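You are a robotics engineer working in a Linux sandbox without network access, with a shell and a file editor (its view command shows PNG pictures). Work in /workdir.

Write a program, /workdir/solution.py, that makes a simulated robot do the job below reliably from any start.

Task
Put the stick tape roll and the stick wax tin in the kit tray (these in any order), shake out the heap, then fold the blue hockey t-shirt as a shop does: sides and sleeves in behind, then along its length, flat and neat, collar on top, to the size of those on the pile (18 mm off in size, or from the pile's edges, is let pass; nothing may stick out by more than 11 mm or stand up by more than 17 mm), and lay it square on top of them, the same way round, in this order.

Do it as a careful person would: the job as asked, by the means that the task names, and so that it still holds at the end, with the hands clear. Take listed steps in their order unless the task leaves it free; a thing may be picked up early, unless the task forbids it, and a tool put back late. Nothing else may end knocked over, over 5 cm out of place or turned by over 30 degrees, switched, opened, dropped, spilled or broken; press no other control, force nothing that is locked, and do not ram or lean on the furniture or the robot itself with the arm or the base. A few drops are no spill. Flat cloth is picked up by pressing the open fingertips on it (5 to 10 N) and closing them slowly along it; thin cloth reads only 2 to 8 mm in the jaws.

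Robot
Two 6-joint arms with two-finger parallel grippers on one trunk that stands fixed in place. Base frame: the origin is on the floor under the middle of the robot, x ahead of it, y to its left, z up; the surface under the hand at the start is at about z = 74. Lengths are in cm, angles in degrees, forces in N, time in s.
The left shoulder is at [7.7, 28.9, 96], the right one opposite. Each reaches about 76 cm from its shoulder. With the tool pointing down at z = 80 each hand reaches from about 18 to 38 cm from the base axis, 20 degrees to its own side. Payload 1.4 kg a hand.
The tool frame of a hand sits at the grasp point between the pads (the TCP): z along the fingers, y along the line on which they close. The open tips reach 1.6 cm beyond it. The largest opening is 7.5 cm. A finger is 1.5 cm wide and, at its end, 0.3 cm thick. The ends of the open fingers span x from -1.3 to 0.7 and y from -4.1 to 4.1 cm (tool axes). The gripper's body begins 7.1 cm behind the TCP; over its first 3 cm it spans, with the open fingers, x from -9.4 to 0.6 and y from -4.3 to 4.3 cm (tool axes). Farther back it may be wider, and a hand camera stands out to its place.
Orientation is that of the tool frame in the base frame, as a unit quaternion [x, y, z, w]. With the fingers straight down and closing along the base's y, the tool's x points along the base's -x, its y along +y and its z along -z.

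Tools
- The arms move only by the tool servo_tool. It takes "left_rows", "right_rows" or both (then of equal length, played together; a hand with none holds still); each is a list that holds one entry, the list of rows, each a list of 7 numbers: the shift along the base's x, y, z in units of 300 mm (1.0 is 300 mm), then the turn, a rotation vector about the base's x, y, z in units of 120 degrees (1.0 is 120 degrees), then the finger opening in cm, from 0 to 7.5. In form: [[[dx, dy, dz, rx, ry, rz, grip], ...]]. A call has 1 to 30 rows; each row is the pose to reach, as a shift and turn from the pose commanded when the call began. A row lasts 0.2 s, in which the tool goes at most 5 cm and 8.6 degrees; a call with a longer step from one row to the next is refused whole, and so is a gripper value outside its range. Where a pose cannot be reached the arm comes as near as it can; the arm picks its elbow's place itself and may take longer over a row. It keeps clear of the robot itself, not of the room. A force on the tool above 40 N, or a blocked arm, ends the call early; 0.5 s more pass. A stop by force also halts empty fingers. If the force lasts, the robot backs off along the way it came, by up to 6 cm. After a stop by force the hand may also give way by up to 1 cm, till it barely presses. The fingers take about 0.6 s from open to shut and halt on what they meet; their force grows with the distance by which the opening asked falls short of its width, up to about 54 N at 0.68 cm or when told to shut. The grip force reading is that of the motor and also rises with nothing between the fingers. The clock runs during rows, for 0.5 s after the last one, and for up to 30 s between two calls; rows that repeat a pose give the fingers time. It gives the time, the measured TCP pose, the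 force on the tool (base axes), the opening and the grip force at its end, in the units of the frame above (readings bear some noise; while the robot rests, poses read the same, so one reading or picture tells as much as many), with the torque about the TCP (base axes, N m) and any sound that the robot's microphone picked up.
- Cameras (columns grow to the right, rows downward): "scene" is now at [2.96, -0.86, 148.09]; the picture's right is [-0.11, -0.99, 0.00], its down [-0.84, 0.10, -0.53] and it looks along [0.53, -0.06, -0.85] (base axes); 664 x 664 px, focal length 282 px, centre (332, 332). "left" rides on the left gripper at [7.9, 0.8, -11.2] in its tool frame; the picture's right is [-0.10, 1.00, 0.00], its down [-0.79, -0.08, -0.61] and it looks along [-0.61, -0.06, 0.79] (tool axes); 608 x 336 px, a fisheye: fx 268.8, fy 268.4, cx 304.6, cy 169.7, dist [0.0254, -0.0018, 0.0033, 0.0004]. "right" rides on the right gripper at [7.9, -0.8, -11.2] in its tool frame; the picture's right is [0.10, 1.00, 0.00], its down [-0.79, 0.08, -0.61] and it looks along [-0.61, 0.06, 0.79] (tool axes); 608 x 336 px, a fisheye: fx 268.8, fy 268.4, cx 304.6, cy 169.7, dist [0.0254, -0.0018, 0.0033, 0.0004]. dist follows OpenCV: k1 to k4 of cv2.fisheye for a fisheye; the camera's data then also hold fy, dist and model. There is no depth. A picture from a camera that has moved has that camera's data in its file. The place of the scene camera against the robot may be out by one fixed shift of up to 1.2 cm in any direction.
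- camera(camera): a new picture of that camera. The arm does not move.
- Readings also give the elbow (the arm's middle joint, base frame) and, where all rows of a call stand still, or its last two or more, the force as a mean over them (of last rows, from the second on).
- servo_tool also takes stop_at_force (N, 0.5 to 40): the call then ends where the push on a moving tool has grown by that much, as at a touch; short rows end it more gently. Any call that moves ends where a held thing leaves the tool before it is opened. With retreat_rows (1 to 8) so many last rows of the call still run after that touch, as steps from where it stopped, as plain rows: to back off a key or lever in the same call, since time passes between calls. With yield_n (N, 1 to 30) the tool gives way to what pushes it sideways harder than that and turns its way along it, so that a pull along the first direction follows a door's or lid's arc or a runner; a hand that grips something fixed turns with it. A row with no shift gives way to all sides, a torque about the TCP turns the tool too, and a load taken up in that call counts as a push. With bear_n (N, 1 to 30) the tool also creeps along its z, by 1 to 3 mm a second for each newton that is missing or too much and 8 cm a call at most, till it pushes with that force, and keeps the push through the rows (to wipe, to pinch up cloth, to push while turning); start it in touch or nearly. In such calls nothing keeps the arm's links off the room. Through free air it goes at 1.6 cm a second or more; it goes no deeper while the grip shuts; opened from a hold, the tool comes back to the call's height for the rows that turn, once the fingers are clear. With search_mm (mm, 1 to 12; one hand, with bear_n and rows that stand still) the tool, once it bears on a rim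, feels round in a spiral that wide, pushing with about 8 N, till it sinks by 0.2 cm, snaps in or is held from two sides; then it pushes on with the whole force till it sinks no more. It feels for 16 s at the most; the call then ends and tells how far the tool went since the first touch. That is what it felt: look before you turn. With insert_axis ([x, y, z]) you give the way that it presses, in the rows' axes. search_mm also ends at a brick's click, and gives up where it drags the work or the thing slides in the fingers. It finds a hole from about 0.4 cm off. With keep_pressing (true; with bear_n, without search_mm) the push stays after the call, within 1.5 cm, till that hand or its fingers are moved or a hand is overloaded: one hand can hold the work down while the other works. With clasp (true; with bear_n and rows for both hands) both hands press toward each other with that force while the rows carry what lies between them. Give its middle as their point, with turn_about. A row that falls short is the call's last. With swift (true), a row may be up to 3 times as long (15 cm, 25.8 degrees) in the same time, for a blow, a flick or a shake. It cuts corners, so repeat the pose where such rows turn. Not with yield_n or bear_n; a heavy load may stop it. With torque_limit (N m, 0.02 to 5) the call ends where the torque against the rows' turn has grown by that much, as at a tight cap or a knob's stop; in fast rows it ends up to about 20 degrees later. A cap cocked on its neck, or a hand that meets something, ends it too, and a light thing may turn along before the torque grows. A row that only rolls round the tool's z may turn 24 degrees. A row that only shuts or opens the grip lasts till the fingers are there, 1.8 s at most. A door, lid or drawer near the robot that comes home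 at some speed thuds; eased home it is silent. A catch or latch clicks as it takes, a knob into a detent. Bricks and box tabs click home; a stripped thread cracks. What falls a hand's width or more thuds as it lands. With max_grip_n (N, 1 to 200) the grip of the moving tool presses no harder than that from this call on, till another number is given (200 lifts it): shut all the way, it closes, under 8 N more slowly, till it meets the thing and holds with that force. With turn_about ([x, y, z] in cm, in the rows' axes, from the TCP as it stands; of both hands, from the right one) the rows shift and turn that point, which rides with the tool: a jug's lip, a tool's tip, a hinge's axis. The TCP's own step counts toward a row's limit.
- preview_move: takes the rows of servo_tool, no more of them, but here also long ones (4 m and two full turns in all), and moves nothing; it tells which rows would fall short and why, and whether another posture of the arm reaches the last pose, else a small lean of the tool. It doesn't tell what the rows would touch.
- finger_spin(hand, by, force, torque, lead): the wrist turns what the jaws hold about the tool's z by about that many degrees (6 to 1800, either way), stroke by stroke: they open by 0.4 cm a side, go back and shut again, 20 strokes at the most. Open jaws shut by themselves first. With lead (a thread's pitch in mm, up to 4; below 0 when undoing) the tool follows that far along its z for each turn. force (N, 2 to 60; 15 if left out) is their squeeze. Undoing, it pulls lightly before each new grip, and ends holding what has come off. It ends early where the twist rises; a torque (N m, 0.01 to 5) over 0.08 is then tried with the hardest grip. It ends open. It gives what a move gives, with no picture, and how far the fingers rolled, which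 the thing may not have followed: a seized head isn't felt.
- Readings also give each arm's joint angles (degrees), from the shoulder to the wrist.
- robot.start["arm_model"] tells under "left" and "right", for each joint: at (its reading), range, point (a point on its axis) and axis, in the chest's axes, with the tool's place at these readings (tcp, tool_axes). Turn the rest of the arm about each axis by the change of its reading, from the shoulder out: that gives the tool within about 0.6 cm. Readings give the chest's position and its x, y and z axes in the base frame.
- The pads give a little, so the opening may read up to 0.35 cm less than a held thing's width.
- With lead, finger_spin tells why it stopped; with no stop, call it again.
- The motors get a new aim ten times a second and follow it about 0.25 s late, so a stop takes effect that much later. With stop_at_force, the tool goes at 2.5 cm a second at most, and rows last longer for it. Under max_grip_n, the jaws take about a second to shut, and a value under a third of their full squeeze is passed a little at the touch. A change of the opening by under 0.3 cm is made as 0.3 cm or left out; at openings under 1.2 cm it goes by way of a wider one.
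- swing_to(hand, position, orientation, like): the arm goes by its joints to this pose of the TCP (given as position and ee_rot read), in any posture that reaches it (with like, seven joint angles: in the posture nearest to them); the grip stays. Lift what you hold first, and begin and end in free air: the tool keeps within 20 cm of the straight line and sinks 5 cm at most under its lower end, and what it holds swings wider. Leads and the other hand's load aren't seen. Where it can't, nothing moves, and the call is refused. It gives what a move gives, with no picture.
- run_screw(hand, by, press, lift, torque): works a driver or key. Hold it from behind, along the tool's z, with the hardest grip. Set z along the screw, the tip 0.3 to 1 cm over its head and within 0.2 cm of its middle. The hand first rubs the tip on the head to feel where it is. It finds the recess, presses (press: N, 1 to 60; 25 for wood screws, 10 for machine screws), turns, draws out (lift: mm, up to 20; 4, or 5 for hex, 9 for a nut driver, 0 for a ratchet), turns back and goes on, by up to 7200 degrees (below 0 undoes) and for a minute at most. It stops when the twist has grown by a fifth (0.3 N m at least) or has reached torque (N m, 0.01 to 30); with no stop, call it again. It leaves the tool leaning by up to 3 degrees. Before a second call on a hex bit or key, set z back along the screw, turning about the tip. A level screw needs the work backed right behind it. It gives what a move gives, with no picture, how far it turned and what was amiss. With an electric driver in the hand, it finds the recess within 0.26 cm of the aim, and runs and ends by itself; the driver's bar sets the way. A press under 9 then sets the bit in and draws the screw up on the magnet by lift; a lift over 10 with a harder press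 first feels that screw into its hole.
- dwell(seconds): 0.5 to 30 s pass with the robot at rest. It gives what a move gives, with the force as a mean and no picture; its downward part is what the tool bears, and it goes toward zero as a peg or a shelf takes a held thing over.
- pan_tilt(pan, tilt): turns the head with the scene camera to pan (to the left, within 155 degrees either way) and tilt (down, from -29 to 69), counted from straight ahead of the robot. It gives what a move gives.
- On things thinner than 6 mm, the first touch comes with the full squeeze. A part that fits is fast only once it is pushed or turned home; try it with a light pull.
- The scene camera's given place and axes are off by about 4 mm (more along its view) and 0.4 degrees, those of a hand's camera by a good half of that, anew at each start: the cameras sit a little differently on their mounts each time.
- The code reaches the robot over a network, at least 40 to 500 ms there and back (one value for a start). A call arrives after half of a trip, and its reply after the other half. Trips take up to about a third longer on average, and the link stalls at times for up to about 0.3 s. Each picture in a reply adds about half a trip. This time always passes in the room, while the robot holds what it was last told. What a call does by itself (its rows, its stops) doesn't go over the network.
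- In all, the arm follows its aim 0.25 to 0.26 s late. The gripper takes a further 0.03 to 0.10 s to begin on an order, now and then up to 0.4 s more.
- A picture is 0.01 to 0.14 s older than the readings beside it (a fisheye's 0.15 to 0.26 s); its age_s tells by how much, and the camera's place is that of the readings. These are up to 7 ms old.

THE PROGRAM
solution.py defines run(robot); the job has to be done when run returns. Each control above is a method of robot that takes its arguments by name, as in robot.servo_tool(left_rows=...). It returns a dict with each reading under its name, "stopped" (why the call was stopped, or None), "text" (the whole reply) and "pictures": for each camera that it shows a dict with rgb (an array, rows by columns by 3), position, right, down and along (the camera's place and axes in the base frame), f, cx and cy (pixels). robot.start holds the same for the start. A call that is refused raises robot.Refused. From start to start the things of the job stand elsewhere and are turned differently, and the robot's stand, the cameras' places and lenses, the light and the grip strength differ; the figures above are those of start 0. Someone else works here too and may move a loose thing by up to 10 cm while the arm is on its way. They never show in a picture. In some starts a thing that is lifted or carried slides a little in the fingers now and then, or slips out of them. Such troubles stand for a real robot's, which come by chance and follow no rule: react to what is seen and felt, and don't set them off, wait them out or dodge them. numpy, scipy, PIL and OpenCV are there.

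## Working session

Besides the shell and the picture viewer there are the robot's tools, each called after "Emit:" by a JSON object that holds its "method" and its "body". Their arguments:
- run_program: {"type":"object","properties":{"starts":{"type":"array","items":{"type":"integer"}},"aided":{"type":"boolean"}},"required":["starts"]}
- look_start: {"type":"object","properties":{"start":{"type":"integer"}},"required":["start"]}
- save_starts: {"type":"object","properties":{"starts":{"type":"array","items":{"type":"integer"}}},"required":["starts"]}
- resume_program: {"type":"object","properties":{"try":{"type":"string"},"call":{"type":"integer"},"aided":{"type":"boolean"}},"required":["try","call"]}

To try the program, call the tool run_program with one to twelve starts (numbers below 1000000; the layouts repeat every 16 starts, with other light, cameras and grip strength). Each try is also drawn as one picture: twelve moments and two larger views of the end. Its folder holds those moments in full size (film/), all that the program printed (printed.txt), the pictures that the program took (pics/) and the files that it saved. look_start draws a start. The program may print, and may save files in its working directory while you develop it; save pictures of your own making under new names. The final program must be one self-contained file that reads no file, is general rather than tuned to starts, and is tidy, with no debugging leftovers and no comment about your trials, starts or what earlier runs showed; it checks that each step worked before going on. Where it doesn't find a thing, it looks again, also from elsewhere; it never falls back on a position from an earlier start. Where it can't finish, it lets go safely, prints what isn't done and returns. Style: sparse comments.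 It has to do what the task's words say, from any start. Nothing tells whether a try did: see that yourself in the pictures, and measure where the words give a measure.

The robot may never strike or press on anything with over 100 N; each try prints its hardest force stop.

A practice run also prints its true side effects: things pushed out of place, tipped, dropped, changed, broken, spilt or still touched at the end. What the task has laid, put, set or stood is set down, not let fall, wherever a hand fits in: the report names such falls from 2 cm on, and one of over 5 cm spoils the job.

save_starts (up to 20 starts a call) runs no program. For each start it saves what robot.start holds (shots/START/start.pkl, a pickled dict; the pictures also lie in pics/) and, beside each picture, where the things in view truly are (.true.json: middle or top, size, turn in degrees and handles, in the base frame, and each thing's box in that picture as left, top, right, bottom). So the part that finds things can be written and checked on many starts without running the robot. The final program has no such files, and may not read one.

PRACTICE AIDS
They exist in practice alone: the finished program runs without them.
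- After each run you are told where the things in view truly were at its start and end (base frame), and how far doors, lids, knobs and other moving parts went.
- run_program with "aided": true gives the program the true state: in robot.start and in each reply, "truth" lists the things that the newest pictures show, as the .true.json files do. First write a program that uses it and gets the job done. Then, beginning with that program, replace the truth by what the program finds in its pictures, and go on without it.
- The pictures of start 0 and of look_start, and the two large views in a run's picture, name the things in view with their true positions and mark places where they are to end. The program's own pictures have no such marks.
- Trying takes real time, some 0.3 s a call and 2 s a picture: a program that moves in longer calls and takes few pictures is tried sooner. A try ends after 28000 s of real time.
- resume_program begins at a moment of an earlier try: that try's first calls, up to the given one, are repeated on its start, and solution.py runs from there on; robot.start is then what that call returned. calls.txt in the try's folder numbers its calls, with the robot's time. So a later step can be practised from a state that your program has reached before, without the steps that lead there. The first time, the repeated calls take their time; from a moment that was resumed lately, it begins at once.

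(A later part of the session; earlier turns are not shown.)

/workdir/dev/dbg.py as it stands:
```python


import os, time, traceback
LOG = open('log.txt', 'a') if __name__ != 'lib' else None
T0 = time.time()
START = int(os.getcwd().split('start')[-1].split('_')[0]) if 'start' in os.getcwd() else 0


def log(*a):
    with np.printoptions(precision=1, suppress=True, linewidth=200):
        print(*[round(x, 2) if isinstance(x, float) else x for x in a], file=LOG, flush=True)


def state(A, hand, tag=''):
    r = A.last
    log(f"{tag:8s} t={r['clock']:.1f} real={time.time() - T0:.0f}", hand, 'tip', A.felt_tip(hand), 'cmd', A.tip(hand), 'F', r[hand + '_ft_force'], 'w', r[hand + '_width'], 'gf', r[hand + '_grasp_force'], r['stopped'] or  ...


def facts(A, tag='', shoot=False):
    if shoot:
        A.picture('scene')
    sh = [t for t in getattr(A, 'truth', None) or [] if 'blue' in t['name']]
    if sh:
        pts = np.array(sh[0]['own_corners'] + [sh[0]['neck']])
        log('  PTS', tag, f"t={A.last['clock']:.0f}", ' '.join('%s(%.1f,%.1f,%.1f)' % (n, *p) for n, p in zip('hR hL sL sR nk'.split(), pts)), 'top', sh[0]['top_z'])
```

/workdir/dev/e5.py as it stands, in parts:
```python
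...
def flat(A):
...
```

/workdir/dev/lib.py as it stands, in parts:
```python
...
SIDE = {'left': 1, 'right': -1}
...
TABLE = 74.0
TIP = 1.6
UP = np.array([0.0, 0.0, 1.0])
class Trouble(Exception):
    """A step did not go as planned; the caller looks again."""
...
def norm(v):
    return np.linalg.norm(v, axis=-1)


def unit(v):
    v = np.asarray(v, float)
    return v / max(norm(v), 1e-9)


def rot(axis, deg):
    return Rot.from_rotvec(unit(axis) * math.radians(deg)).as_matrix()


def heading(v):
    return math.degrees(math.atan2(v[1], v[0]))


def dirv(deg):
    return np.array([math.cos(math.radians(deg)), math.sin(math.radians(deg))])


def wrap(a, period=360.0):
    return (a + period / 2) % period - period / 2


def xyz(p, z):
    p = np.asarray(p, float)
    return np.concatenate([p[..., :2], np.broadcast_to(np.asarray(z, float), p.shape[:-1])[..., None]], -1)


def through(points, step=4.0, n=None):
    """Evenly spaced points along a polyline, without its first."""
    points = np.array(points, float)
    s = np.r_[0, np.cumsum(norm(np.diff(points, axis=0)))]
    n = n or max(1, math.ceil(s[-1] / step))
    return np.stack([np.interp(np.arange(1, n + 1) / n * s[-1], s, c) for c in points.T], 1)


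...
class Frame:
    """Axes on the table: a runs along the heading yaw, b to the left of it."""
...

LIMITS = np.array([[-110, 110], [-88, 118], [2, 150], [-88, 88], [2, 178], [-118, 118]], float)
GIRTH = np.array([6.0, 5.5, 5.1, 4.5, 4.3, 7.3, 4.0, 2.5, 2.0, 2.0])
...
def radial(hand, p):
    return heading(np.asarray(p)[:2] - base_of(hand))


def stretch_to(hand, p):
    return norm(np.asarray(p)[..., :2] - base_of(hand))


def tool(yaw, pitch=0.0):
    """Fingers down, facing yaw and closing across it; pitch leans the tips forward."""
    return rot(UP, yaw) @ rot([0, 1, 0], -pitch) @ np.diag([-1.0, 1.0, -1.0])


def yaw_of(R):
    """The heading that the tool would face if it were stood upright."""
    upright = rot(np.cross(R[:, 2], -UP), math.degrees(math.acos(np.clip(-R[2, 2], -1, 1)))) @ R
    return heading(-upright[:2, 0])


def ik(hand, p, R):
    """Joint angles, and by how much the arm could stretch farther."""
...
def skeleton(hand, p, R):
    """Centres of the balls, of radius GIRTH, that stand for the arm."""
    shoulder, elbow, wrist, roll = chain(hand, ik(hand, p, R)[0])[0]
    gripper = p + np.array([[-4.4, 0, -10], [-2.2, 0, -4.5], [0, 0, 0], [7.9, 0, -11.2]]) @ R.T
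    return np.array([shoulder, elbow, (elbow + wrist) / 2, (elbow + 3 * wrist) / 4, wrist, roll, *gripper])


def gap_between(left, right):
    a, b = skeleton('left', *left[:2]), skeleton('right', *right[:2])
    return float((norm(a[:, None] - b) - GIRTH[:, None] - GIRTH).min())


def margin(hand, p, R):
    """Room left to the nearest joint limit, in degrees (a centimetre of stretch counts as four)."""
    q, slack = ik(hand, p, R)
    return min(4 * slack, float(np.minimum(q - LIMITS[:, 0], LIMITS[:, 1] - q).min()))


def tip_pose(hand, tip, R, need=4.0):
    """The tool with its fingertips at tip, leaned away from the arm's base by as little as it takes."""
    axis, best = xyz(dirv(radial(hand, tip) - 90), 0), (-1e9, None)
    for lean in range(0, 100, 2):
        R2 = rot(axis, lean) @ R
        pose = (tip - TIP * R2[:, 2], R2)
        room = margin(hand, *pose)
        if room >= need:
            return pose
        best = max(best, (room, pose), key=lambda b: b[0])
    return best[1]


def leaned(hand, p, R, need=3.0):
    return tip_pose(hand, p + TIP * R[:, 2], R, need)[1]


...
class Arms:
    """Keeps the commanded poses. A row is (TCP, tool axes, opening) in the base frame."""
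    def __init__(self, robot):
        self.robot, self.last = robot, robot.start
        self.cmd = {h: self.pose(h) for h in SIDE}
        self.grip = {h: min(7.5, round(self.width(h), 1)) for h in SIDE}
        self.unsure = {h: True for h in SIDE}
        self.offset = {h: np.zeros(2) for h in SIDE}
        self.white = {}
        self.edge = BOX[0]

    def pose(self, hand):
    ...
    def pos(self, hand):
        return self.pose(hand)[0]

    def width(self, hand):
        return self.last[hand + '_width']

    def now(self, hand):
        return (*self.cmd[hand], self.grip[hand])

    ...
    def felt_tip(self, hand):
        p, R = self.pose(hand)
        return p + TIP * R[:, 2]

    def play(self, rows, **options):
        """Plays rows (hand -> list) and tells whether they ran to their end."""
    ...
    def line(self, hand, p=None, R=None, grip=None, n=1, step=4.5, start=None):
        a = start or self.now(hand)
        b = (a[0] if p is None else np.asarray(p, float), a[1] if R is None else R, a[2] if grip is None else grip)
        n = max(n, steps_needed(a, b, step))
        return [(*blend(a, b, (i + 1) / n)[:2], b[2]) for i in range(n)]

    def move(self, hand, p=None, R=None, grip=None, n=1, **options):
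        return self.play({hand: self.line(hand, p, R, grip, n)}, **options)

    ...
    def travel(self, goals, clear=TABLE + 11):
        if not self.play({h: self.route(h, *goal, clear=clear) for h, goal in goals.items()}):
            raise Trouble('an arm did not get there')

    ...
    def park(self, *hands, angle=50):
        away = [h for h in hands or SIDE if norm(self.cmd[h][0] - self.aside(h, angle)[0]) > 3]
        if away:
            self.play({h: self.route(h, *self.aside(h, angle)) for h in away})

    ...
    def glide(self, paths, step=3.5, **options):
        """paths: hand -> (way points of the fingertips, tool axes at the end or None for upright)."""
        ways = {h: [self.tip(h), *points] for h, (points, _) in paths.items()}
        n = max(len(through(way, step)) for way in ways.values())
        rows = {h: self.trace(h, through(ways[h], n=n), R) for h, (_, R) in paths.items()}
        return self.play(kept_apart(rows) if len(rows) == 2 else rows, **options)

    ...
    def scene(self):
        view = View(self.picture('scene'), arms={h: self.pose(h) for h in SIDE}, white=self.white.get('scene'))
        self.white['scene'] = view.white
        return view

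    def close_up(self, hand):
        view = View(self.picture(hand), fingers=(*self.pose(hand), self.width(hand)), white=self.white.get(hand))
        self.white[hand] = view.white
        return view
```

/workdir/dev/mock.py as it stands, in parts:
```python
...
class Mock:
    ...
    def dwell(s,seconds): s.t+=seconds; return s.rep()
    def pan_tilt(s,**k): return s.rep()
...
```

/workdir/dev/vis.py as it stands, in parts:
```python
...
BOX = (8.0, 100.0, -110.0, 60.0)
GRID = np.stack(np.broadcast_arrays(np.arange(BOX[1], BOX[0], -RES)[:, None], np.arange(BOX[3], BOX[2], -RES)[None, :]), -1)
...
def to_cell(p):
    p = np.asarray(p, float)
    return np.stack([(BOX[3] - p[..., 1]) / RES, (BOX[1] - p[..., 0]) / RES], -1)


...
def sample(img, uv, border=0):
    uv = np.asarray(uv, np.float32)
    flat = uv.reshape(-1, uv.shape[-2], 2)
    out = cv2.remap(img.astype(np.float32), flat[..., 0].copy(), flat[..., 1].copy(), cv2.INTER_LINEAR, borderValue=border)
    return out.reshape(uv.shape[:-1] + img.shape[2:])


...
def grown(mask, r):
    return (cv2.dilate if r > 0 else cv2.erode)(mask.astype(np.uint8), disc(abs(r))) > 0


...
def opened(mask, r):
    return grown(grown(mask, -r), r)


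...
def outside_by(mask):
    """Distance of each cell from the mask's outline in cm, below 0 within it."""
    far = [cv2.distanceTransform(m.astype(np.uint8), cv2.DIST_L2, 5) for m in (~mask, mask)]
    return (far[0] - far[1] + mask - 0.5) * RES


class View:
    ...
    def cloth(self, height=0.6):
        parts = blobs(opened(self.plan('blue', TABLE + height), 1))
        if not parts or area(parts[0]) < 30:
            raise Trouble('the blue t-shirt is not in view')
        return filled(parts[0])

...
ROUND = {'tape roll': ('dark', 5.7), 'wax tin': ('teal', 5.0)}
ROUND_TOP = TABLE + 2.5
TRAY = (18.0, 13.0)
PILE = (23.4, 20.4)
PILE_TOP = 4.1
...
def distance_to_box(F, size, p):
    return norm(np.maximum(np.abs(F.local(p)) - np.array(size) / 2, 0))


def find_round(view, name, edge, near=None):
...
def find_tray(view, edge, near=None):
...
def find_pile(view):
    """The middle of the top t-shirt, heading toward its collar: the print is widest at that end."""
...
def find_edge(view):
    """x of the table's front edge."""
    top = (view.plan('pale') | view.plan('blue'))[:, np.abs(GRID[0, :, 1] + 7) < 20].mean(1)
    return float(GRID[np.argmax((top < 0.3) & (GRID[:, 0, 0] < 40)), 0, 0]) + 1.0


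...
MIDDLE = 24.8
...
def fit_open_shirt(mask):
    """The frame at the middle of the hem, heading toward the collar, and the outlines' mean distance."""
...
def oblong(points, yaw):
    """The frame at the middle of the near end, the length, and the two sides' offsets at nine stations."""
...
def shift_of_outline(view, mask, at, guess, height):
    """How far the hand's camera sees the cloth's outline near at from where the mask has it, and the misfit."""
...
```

```bash
cd /workdir; python3 - <<'E'
s=open('dev/lib.py').read()
s=s.replace("[2, 150], [-88, 88]","[2, 162], [-88, 88]")
a=s.index('def margin'); b=s.index('def leaned')
s=s[:a]+'''def margin(hand, p, R):
    """Room left to the joints' ends and to the trunk, in degrees (a centimetre counts as four)."""
    q, slack = ik(hand, p, R)
    wrist, camera = np.abs(p + np.array([[-4.4, 0, -16.7], [7.9, 0, -11.2]]) @ R.T)
    trunk = min(norm(np.maximum(wrist - [16.5, 41, 99], 0)) - 7.5, norm(np.maximum(camera - [9, 36, 100], 0)) - 2.5)
    return min(4 * slack, 4 * trunk, float(np.minimum(q - LIMITS[:, 0], LIMITS[:, 1] - q).min()))


def tip_pose(hand, tip, R, need=4.0):
    """The tool with its fingertips at tip, leaned away from or toward the arm's base by as little as it takes."""
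    axis, best = xyz(dirv(radial(hand, tip) - 90), 0), (-1e9, None)
    for lean in range(0, 100, 2) if stretch_to(hand, tip) > 33 else sorted(range(-40, 70, 2), key=abs):
        R2 = rot(axis, lean) @ R
        pose = (tip - TIP * R2[:, 2], R2)
        room = margin(hand, *pose)
        if room >= need:
            return pose
        best = max(best, (room, pose), key=lambda b: b[0])
    return best[1]


'''+s[b:]
s=s.replace("        self.edge = BOX[0]\n","        self.edge, self.tray = BOX[0], None\n")
open('dev/lib.py','w').write(s)
E
cat > dev/things.py <<'E'


# ---------------------------------------------------------------- tape roll and wax tin

GRASP_Z = TABLE + 2.1
HEAD = (-18, 55)


def look_for(A, find):
    """find(view) in the usual view, then with the arms farther off, then with the head turned."""
    A.park()
    found = find(A.scene())
    if found is None:
        A.park(angle=85)
        for pan, tilt in (HEAD, (15, 50), (-45, 50), (0, 69), (-15, 35)):
            A.robot.pan_tilt(pan=pan, tilt=tilt)
            found = find(A.scene())
            if found is not None:
                break
        A.robot.pan_tilt(pan=HEAD[0], tilt=HEAD[1])
    return found


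def choose_slot(tray, hand, taken):
    """A place in the tray, in its own axes, that leaves room for the other thing."""
    slots = np.array([(a, b) for a in np.arange(-5, 5.1, 0.5) for b in np.arange(-2.2, 2.3, 1.1)])
    far = stretch_to(hand, tray(*slots.T))
    cost = 0.4 * np.maximum(far - 61, 0) ** 2 + np.abs(slots[:, 1]) + 1.5 * np.maximum(np.abs(slots[:, 0]) - 4, 0)
    others = slots if taken is None else tray.local(taken)[None]
    total = cost[:, None] + (cost if taken is None else 0) + 2.0 * np.maximum(8.0 - norm(slots[:, None] - others), 0) ** 2
    i, j = np.unravel_index(total.argmin(), total.shape)
    return slots[j if taken is None and far[j] > far[i] else i]


def holding_point(p, R, z):
    return xyz(p - 0.6 * R[:2, 2] + 0.3 * R[:2, 0], z)


def plan_carry(hand, p, target, obstacles):
    """Cost and tool axes for taking a round thing at p and for setting it down, still level, at target."""
    room, options = outside_by(obstacles), []
    for pitch in range(0, 46, 5):
        puts = [(tip, tool(radial(hand, target), pitch + tip)) for tip in (0, 5, 10, 15) if pitch + tip <= 50]
        puts = [(tip, R) for tip, R in puts if min(margin(hand, holding_point(target, R, GRASP_Z + h), R) for h in (0.5, 5)) >= 3]
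        for off in range(-75, 76, 15) if puts else ():
            take = tool(radial(hand, p) + off, pitch)
            at = holding_point(p, take, GRASP_Z)
            if min(margin(hand, at + h * UP, take) for h in (0, 6)) >= 3:
                *fingers, camera = sample(room, to_cell([p + 4.2 * take[:2, 1], p - 4.2 * take[:2, 1], (at + take @ CAMERA)[:2]]), 9)
                cost = (0.1 * pitch + 0.6 * puts[0][0] + 0.03 * abs(off) + 4 * sum(max(2.0 - f, 0) for f in fingers)
                        + 0.15 * max(pitch - 25, 0) * max(4.0 - max(camera, 0), 0))
                options.append((cost, take, puts[0][1]))
    return min(options, key=lambda o: o[0], default=None)


def take_round(A, hand, name, p, take):
    A.travel({hand: (holding_point(p, take, GRASP_Z + 5.5), take, 7.5)}, clear=TABLE + 14)
    for _ in range(4):
        A.last = A.robot.dwell(seconds=0.5)
        seen = find_round(A.close_up(hand), name, A.edge - 1, p)
        if seen is None or norm(seen - p) > 4.5:
            raise Trouble(f'the {name} is not where it was')
        miss = xyz(holding_point(seen, take, 0) - A.pos(hand), 0)
        p, over = seen, A.cmd[hand][0] + miss
        if norm(miss) < 1.0:
            break
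        A.move(hand, over, n=2)
    low = over + (GRASP_Z - A.pos(hand)[2]) * UP
    A.play({hand: A.line(hand, over) + A.line(hand, low, n=4, start=(over, take, 7.5))})
    A.move(hand, grip=0, max_grip_n=32)
    state(A, hand, 'gripped')  # DEV
    if abs(A.width(hand) - ROUND[name][1]) > 0.8:
        raise Trouble(f'the {name} is not in the fingers')


def put_round(A, hand, name, slot, take, put):
    size, level = ROUND[name][1], A.pos(hand)[2]
    for _ in range(3):
        over = holding_point(A.tray(*slot), put, level + 6.5)
        A.travel({hand: (over, leaned(hand, over, put), 0)}, clear=level + 6.5)
        A.last = A.robot.dwell(seconds=0.5)
        seen = find_tray(A.close_up(hand), A.edge, A.tray)
        log('  tray', A.tray.o, seen and seen.o)  # DEV
        moved = seen is not None and norm(seen.o - A.tray.o) > 4.5
        A.tray = seen or A.tray
        if not moved:
            break
        put = rot(UP, radial(hand, A.tray(*slot)) - yaw_of(put)) @ put
    if abs(A.width(hand) - size) > 1.0:
        raise Trouble(f'the {name} slipped out')
    low = holding_point(A.tray(*slot), put, level + 0.6 + 2.5 * abs(take[2, 2] - put[2, 2])) + A.cmd[hand][0] - A.pos(hand)
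    over = xyz(low, level + 5.5)
    put = leaned(hand, over, put, 1.0)
    A.play({hand: A.line(hand, over, put, n=2) + A.line(hand, low, n=5, start=(over, put, 0))})
    state(A, hand, 'put')  # DEV
    A.move(hand, grip=min(size + 1.0, 7.5), max_grip_n=200)
    over = A.cmd[hand][0] + 8 * UP - 2 * xyz(put[:, 2], 0)
    A.move(hand, over, leaned(hand, over, put), n=4)


def stow(A, name, p, taken):
    view = A.scene()
    obstacles = (view.plan('blue') | view.plan('yellow', TABLE + 2) | view.plan('teal', ROUND_TOP)
                 | view.plan('dark', ROUND_TOP - 1) & (GRID[..., 0] > A.edge))
    obstacles &= norm(GRID - p) > ROUND[name][1] / 2 + 1.2
    options = []
    for hand in SIDE:
        slot = choose_slot(A.tray, hand, taken)
        plan = plan_carry(hand, p, A.tray(*slot), obstacles)
        options += [(*plan, hand, slot)] if plan else []
    if not options:
        raise Trouble(f'no arm reaches both the {name} and the tray')
    _, take, put, hand, slot = min(options, key=lambda o: o[0])
    log(name, hand, p, slot, 'take', take[:, 2], 'put', put[:, 2])  # DEV
    try:
        take_round(A, hand, name, p, take)
        put_round(A, hand, name, slot, take, put)
    except Trouble:
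        if A.grip[hand] == 0:
            if A.width(hand) > 2:
                A.move(hand, xyz(A.cmd[hand][0], GRASP_Z + 0.4), n=3, stop_at_force=12)
            A.move(hand, grip=7.5, max_grip_n=200)
        raise


def stow_both(A):
    """Returns the names of the things that are not seen in the tray."""
    for attempt in range(9):
        A.tray = look_for(A, lambda view: find_tray(view, A.edge))
        places = {name: look_for(A, lambda view: find_round(view, name, A.edge)) for name in ROUND}
        places = {name: p for name, p in places.items() if p is not None and A.tray}
        inside = {name: p for name, p in places.items() if distance_to_box(A.tray, np.subtract(TRAY, 2), p) == 0}
        left = [name for name in places if name not in inside]
        log('things', A.tray and A.tray.o, places)  # DEV
        if len(inside) == len(ROUND) or attempt == 8 or (attempt > 1 and not left):
            return [name for name in ROUND if name not in inside]
        try:
            if left:
                name = left[attempt % len(left)]
                stow(A, name, places[name], next(iter(inside.values()), None))
        except Trouble as trouble:
            print('Trying again:', trouble)
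            log('TROUBLE', trouble)  # DEV
E
sed -i 's/^GIRTH = /CAMERA = np.array([7.9, 0.0, -11.2])\nGIRTH = /; s/\[0, 0, 0\], \[7.9, 0, -11.2\]\]/[0, 0, 0], CAMERA]/; s/\[-4.4, 0, -16.7\], \[7.9, 0, -11.2\]\]/[-4.4, 0, -16.7], CAMERA]/' dev/lib.py
cat > dev/moves.py <<'E'


# ---------------------------------------------------------------- handling cloth

HOVER = 2.8


def stances(A, hand, p, yaw, slack=40, height=0.0):
    """(cost, tool axes) with both fingertips level at p, closing across the line of yaw or nearly; best first."""
    found = []
    for off in range(-slack, slack + 1, 10):
        for facing in (yaw + off, yaw + off + 180):
            turned = abs(wrap(facing - radial(hand, p)))
            for pitch in (0, 6, -6, 12, -12, 18, -18, 24, 29, 33, 37, 40, 43) if turned < 112 else ():
                R = tool(facing, pitch)
                at = xyz(p, TABLE + height) - TIP * R[:, 2]
                if min(margin(hand, at + h * UP, R) for h in (0, HOVER)) >= 2.5:
                    camera = at + R @ CAMERA
                    if not (A.tray and camera[2] < TABLE + 7 and distance_to_box(A.tray, TRAY, camera) < 3.5):
                        found.append((abs(off) + 0.6 * abs(pitch) + 0.1 * turned, R))
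                    break
    return sorted(found, key=lambda f: f[0])


def choose_stances(A, spots, slack=40, height=0.0):
    """spots: hand -> (point, yaw). Returns hand -> (point, tool axes), with the arms clear of each other."""
    options = {h: stances(A, h, p, yaw, slack, height) for h, (p, yaw) in spots.items()}
    if not all(options.values()):
        raise Trouble('the cloth is out of reach')
    if len(spots) == 1:
        return {h: (spots[h][0], options[h][0][1]) for h in spots}

    def cost(pair):
        poses = [(xyz(spots[h][0], TABLE + height) - TIP * R[:, 2], R) for h, (_, R) in zip(SIDE, pair)]
        return pair[0][0] + pair[1][0] + 40 * max(2.5 - gap_between(*poses), 0)

    best = min(((a, b) for a in options['left'] for b in options['right']), key=cost)
    return {h: (spots[h][0], R) for h, (_, R) in zip(SIDE, best)}


def touch(A, spec, mask, opening, height=0.0, force=6):
    """Sets the open fingertips on the cloth. The hand's camera corrects the places, which are the scene camera's."""
    aims = {h: xyz(p + A.offset[h], TABLE + height + HOVER) for h, (p, _) in spec.items()}
    A.travel({h: (aims[h] - TIP * R[:, 2], R, opening) for h, (_, R) in spec.items()}, clear=TABLE + height + 10)
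    rows = {}
    for h, (p, R) in spec.items():
        view = A.close_up(h)
        if mask is not None:
            shift, misfit = shift_of_outline(view, mask, p, A.offset[h], height + 0.6)
            log('  outline', h, 'at', p, 'was', A.offset[h], 'now', shift, 'misfit', misfit, 'pitch', math.degrees(math.acos(-R[2, 2])), 'yaw', yaw_of(R))  # DEV
            if misfit > 0.9 or norm(shift) > 4.5:
                raise Trouble('the t-shirt is not where it was')
            A.offset[h] = shift
        aims[h] = xyz(p + A.offset[h] - 0.5 * R[:2, 2], TABLE + height + 0.7)
        low = A.cmd[h][0] + aims[h] - A.felt_tip(h)
        rows[h] = [(low + lift * UP, R, opening) for lift in (1.4, 0.6, 0)]
    before = {h: A.last[h + '_ft_force'][2] for h in spec}
    A.play(rows)
    for _ in range(3):
        A.play({h: [A.now(h)] * 5 for h in spec}, bear_n=force)
        if all(A.last[h + '_ft_force'][2] - before[h] > 0.4 * force for h in spec):
            break
    for h in spec: state(A, h, 'touch'); log('    off aim', (A.felt_tip(h) - aims[h]))  # DEV


def pinch(A, spec, mask, opening=3.0, height=0.0, force=6):
    touch(A, spec, mask, opening, height, force)
    openings = [*np.arange(opening - 0.6, 1.25, -0.6), 0, 0]
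    A.play({h: [(A.cmd[h][0] + 0.01 * (-1) ** i * UP, A.cmd[h][1], g) for i, g in enumerate(openings)] for h in spec}, bear_n=force)
    for h in spec: state(A, h, 'closed')  # DEV


def check_hold(A, hands):
    if any(A.width(h) < 0.03 for h in hands):
        raise Trouble('the cloth is not in the fingers')


def carry(A, paths, step=3.5):
    if not A.glide(paths, step):
        raise Trouble('the move with the cloth was cut short')
    check_hold(A, paths)


def arrive(A, aims):
    """Makes up for what the soft joints leave the fingertips short."""
    misses = {h: aim - A.felt_tip(h) for h, aim in aims.items()}
    log('  arrive', misses)  # DEV
    if max(map(norm, misses.values())) > 0.4:
        A.play({h: A.line(h, A.cmd[h][0] + miss, n=2) for h, miss in misses.items()})


def let_go(A, onward, opening=2.5):
    """Opens, strokes on along the given shifts to uncurl the cloth's end, and lifts."""
    rows = {}
    for h, shift in onward.items():
        tip, R = A.tip(h), A.cmd[h][1]
        way = [tip + xyz(shift, 0) * k + UP * z for k, z in ((0.5, 0.1), (1, 0.4), (1.2, 3), (1.2, 7))]
        rows[h] = [(*A.cmd[h], opening)] + [(*tip_pose(h, p, R, 1.0), opening) for p in way]
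    A.play(rows)


def slide(A, mask, F, at, G):
    """Presses on the cloth at F(at) and moves it so that F comes to G."""
    spec = choose_stances(A, {'right': (F(*at), F.yaw + 90)}, slack=90)
    touch(A, spec, None, 7.5, force=OPT.get('press', 4))
    tip, R = A.tip('right'), A.cmd['right'][1]
    end = tip + xyz(G(*at) - F(*at), 0)
    rows = [(p - TIP * R[:, 2], rot(UP, wrap(G.yaw - F.yaw) * t) @ R, 7.5)
            for way in [through([tip, end], 1.5)] for p, t in zip(way, np.arange(1, len(way) + 1) / len(way))]
    A.play({'right': rows}, bear_n=OPT.get('press', 4))
    state(A, 'right', 'slid'); log('    wanted', end)  # DEV
    let_go(A, {'right': (0, 0)}, 7.5)
E
cat > dev/fold.py <<'E'


# ---------------------------------------------------------------- folding

HALF = 10.4
LENGTH = 47.3


def turn_over(A, hand, end, crest, line, tilt=0.0):
    """Carries the pinched edge over to end, finishing with a low pull that lays the flap flat."""
    start, R = A.felt_tip(hand), A.cmd[hand][1]
    across = xyz(end - start[:2], 0)
    way = [start + across * t + UP * z for t, z in ((0.08, 0.45 * crest), (0.25, 0.85 * crest), (0.45, crest), (0.7, 0.75 * crest), (0.85, 2.8))]
    R = rot(np.cross(UP, across), tilt) @ tool(2 * line - yaw_of(R))
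    aim = xyz(end, start[2] + OPT.get('land', 1.8))
    carry(A, {hand: (way + [aim - 0.5 * unit(across)], R)}, 3.0)
    arrive(A, {hand: aim})
    let_go(A, {hand: 3.0 * unit(across)[:2]})


def fold_sleeve(A, F, mask, s):
    opening = OPT['opening']
    cuff = Frame(F(32.6, s * 24.23), F.yaw + s * 28)
    p = cuff(0, -s * (opening / 2 - 0.3))
    pinch(A, choose_stances(A, {'right': (p, cuff.yaw)}), mask, opening)
    a, b = F.local(A.felt_tip('right')[:2] - A.offset['right'])
    end = F(a + 2.5, s * (2 * HALF + 0.6 + opening / 2) - b) + A.offset['right']
    turn_over(A, 'right', end, 7.5, F.yaw, OPT['tilt'][s])


def hem_corner(F, mask, s):
    """The outline's farthest point to one side near the hem, and the way from it into the cloth."""
    points = GRID[mask]
    a, b = F.local(points).T
    corner = points[np.argmax(np.where(a < 12, s * b - 0.45 * a, -99))]
    return corner, unit(points[norm(points - corner) < 3.5].mean(0) - corner)


def fold_hem_corner(A, F, mask, s, half):
    corner, inward = hem_corner(F, mask, s)
    out = s * F.local(corner)[1]
    log('  hem corner', s, F.local(corner), inward, 'half', half)  # DEV
    if out < half + 0.5:
        return
    opening = OPT['opening']
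    if out > half + 2.2:
        pinch(A, choose_stances(A, {'right': (corner + 1.7 * inward, heading(inward) + 90)}, 60), mask, opening)
        turn_over(A, 'right', F(1.3, s * (2 * half - 18.25 + 1.7)) + A.offset['right'], 5.0, F.yaw, OPT['tilt'][s])
    else:
        p = F(1.8, s * (out - 2.6))
        pinch(A, choose_stances(A, {'right': (p, F.yaw)}), mask, opening)
        turn_over(A, 'right', p - s * F.v * (2 * (out - half) + 1) + A.offset['right'], 2.0, F.yaw)


def fold_sides(A, F, mask):
    if stretch_to('right', F(32, 23)) > 61.5:
        shift = next(d for d in np.arange(2, 30) if stretch_to('right', F(32, 23) - [0, d]) < 60.5 or d > 12)
        slide(A, mask, F, (MIDDLE - 6, 0), Frame(F.o - [0, shift], F.yaw))
        A.park()
        mask = A.scene().cloth(0.4)
        F, misfit = fit_open_shirt(mask)
        facts(A, 'slid'); log('flat', F.o, F.yaw, misfit)  # DEV
    for s in (-1, 1):
        fold_sleeve(A, F, mask, s)
        A.close_up('right'); facts(A, 'sleeve', True)  # DEV
    A.park()
    mask = A.scene().cloth()
    points = GRID[mask]
    S, length, sides = oblong(points[F.local(points)[:, 0] > 22], F.yaw)
    F, half = Frame(S(length - LENGTH, 0), S.yaw), float(np.median(np.diff(sides))) / 2
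    hem = np.median(sorted(F.local(points)[np.abs(F.local(points)[:, 1]) < 5, 0])[:80])
    F = Frame(F(hem, 0), F.yaw)
    log('upper', F.o, F.yaw, 'hem', hem, np.diff(sides).T)  # DEV
    for s in (1, -1):
        fold_hem_corner(A, F, mask, s, min(half, HALF) - 0.2)
        A.close_up('right')  # DEV
    A.park()
    return F


def folding_place(A, F):
    """Where both hands reach the shoulders, with little of the hem over the edge and the tray out of the way."""
    def cost(G):
        shoulders = {h: G(LENGTH - 2, s * 9) for h, s in SIDE.items()}
        total = (2 * max(A.edge + 1 - G.o[0], 0) + 0.15 * norm(G.o - F.o) + 0.3 * abs(wrap(G.yaw - F.yaw))
                 + sum(4 * max(stretch_to(h, p) - 57, 0) + 20 * max(stretch_to(h, p) - 61, 0) for h, p in shoulders.items()))
        if A.tray:
            packet = np.array([max(G.o[0], A.edge + 2) + 13, G(13, 0)[1]])
            near = distance_to_box(A.tray, TRAY, G(np.arange(0, 60, 4), HALF)).min()
            total += 6 * max(4 - near, 0) + 6 * max(17 - distance_to_box(A.tray, TRAY, packet), 0)
        return total

    places = sorted((Frame((x, y), yaw) for x in range(6, 24) for y in range(-30, 5) for yaw in (-8, -4, 0, 4, 8)), key=cost)
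    for G in places[:60]:
        if all(stances(A, h, G(LENGTH - 2, s * 9) + G.u, G.yaw) for h, s in SIDE.items()):
            return G
    raise Trouble('there is no room to fold the t-shirt')


def hem_in_sight(A, hand, F):
    """Where the hand's camera sees the hem and the side edge behind the fingertips, in F."""
    view, s = A.close_up(hand), SIDE[hand]
    tip = F.local(A.felt_tip(hand))
    a, b = np.moveaxis(F.local(GRID), -1, 0)
    blue, seen = opened(view.plan('blue', TABLE + 0.7), 1), grown(view.plan('seen', TABLE + 0.7), -2)
    lane = blue & (np.abs(b - tip[1] + 2.5 * s) < 2) & (a > tip[0] - 12)
    if lane.sum() < 30:
        return None
    hem = np.sort(a[lane])[:30].mean() - 0.12
    band = blue & (np.abs(a - hem - 1.5) < 1) & (np.abs(b - tip[1]) < 7)
    side = s * np.sort(s * b[band])[-12:].mean()
    probes = to_cell([F(hem - 0.5, tip[1] - 2.5 * s), F(hem + 1.5, side + 0.5 * s)])
    return np.array([hem, side]) if sample(seen, probes).min() > 0.5 else None


def fold_length(A, F):
    mask = A.scene().cloth()
    F, length, sides = oblong(GRID[mask], F.yaw)
    facts(A, 'strip'); log('STRIP', F.o, F.yaw, length, sides.T)  # DEV
    G = folding_place(A, F)
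    log('place', G.o, G.yaw)  # DEV
    slide(A, mask, F, (19, 0), G)
    A.park()
    mask = A.scene().cloth()
    points = GRID[mask]
    F, seen, sides = oblong(points[points[:, 0] > A.edge + 4], G.yaw)
    F = Frame(F(seen - length, 0), F.yaw)
    facts(A, 'slid'); log('STRIP', F.o, F.yaw, sides.T)  # DEV
    local, spots = F.local(points), {}
    for h, s in SIDE.items():
        side = sides[-1, (s + 1) // 2]
        end = np.sort(local[np.abs(local[:, 1] - side + 1.5 * s) < 0.5, 0])[-8:].mean()
        spots[h] = (F(end - 1.5, side - s * (OPT['opening'] / 2 - 0.3)), F.yaw)
    pinch(A, choose_stances(A, spots), mask, OPT['opening'] + 0.5)
    held = {h: F.local(A.felt_tip(h)) for h in SIDE}
    yaws = {h: yaw_of(A.cmd[h][1]) for h in SIDE}
    ahead = max(A.edge + 2.5 - F.o[0], 0)
    carry(A, {h: ([F(a + 0.5 * ahead, b, 5), F(a + ahead - 3, b, 11)], tool(yaws[h])) for h, (a, b) in held.items()}, 2.5)
    points = GRID[A.scene().cloth()]
    near = points[:, 0].min()
    H, _, sides = oblong(points[points[:, 0] < near + 20], F.yaw)
    facts(A, 'ahead'); log('HEM', H.o, H.yaw, sides.T)  # DEV
    H = Frame(H.o + (A.offset['left'] + A.offset['right']) / 2, H.yaw)
    span = (held['left'][1] - held['right'][1]) / 2
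    if OPT['low']:
        way = [(length - 16, 11), (22, 9), (10, 6), (4.5, 4.5)]
    else:
        way = [(length / 2 + (length / 2 - 3.5) * math.cos(t), 2.5 + 17 * math.sin(t)) for t in np.radians(np.arange(45, 166, 15))] + [(4.5, 4.5)]
    carry(A, {h: ([H(a, s * span, z) for a, z in way], tool(2 * H.yaw - yaws[h], -6)) for h, s in SIDE.items()})
    sights = {h: hem_in_sight(A, h, H) for h in SIDE}
    facts(A, 'over', True); log('sights', sights, {h: H.local(A.felt_tip(h)) for h in SIDE})  # DEV
    hems = {h: 0.0 if v is None else v[0] for h, v in sights.items()}
    excess = 0.0 if any(v is None for v in sights.values()) else (sights['left'][1] - sights['right'][1]) / 2 - span
    lanes = {h: s * span if v is None or not excess else v[1] - s * excess for (h, s), v in zip(SIDE.items(), sights.values())}
    aims = {h: H(hems[h] + 1.5, lanes[h], 2.4) for h in SIDE}
    A.play({h: A.line(h, A.cmd[h][0] + aims[h] - A.felt_tip(h), n=3) for h in SIDE})
    arrive(A, aims)
    for h in SIDE: A.close_up(h)  # DEV
    let_go(A, {h: -2.5 * H.u + 1.0 * s * H.v for h, s in SIDE.items()})
    for h in SIDE: A.close_up(h)  # DEV
    A.park()
    return H.yaw + 180


def towing_path(T0, th0, T1, th1, r):
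    """Turn, straight, right turn for the point that trails the towed corner; gives points and headings."""
    c1 = T1 + r * dirv(th1 - 90)
    c0, way = T0 + r * dirv(th0 - 90), 1
    mid = heading(c1 - c0)
    if th0 < mid:
        c0, way = T0 + r * dirv(th0 + 90), -1
        mid = heading(c1 - c0) + math.degrees(math.asin(min(1, 2 * r / norm(c1 - c0))))
    out = [(c0 + r * dirv(a + 90 * way), a) for a in np.linspace(th0, mid, int(abs(th0 - mid) / 6) + 2)]
    out += [(p, mid) for p in through([out[-1][0], c1 + r * dirv(mid + 90)], 2.5)]
    return out[1:] + [(c1 + r * dirv(a + 90), a) for a in np.linspace(mid, th1, int(abs(th1 - mid) / 6) + 2)][1:]


def tow(A, yaw):
    A.park('right', angle=85)
    view = A.scene()
    pile, mask = find_pile(view), view.cloth(1.2)
    F, length, sides = oblong(GRID[mask], yaw)
    facts(A, 'packet'); log('PACKET', F.o, F.yaw, length, sides.T, 'pile', pile.o, pile.yaw)  # DEV
    arm = np.array([-length / 2 + 1.5, np.median(sides[:3, 0]) + 1.5])
    d = norm(arm)
    trail = d + 77 / d
    th0, th1 = F.yaw + heading(arm), pile.yaw + heading(arm)
    corner = F(length / 2 + arm[0], arm[1])
    pinch(A, choose_stances(A, {'right': (corner, th0)}, 20), mask, 5.5, 0.3)
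    R0, start = A.cmd['right'][1], A.felt_tip('right')
    goal = pile(-PILE[0] / 2 + 1.5, arm[1]) + A.offset['right']
    path = towing_path(start[:2] - trail * dirv(th0), th0, goal - trail * dirv(th1), th1, OPT['r'])
    rows = []
    for T, th in path:
        p = T + trail * dirv(th)
        z = TABLE + 1.8 + OPT['lift'] * np.clip((14 - distance_to_box(pile, PILE, p)) / 9, 0, 1)
        rows.append((*tip_pose('right', xyz(p, z), tool(yaw_of(R0) + th - th0), 3), 0))
    for part in np.array_split(np.arange(len(rows)), 5):
        A.play({'right': [rows[i] for i in part]})
        facts(A, 'tow', True); state(A, 'right', 'tow')  # DEV
        check_hold(A, ['right'])
    A.glide({'right': ([xyz(goal, TABLE + PILE_TOP + 1.2)], A.cmd['right'][1])}, 1.5)
    A.close_up('right')  # DEV
    let_go(A, {'right': (0, 0)}, 3.5)
    A.park(angle=85)
    F, length, sides = oblong(GRID[A.scene().cloth(PILE_TOP + 1.2)], pile.yaw)
    facts(A, 'end'); log('END', pile.local(F.o), F.yaw - pile.yaw, length, sides.T)  # DEV
    A.travel({'right': (*tip_pose('right', pile(-6, 0, 22), tool(radial('right', pile.o), -15)), 7.5)}); A.close_up('right'); A.park(angle=85)  # DEV
E
cat > dev/e7.py <<'E'


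OPT = {2: dict(opening=2.6, tilt={-1: 0, 1: 35}, low=True, r=12, lift=5),
       11: dict(opening=3.4, tilt={-1: 0, 1: 35}, low=False, r=12, lift=7.5),
       1: dict(opening=2.6, tilt={-1: 35, 1: 0}, low=False, r=6, lift=5),
       12: dict(opening=3.4, tilt={-1: 35, 1: 0}, low=True, r=6, lift=7.5)}.get(START % 16, dict(opening=3, tilt={-1: 35, 1: 0}, low=True, r=8, lift=6))


def run(robot):
    A = Arms(robot)
    try:
        A.park()
        robot.pan_tilt(pan=HEAD[0], tilt=HEAD[1])
        A.edge = find_edge(A.scene())
        log('edge', A.edge, OPT)
        log('left out', stow_both(A))
        mask = A.scene().cloth(0.4)
        F, misfit = fit_open_shirt(mask)
        facts(A, 'flat'); log('flat', F.o, F.yaw, misfit)
        tow(A, fold_length(A, fold_sides(A, F, mask)))
    except Exception:
        log(traceback.format_exc())
        facts(A, 'fail', True)
E
cat > dev/mk.sh <<'E'
#!/bin/bash
cd /workdir/dev; cat lib.py vis.py things.py moves.py fold.py dbg.py "$@" > ../solution.py; python3 -c "import ast;ast.parse(open('../solution.py').read())"
E
dev/mk.sh e7.py; cat dev/lg.sh
```

```text
#!/bin/bash
# dev/lg.sh RUN pattern starts...
r=$1; pat=$2; shift; shift
for s in "$@"; do echo "== $s $(grep real= /workdir/runs/${r}_start$s/log.txt | tail -1 | grep -oE 't=[0-9.]+ real=[0-9]+')"; grep -E "$pat" /workdir/runs/${r}_start$s/log.txt | sed -E 's/pos \[.*\] cmd.*F/F/; s/ +/ /g; s/([0-9]\.[0-9]{2})[0-9]+/\1/g; s/out of reach, approached as far as the arm can//' | cut -c1-${W:-140}; done
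```

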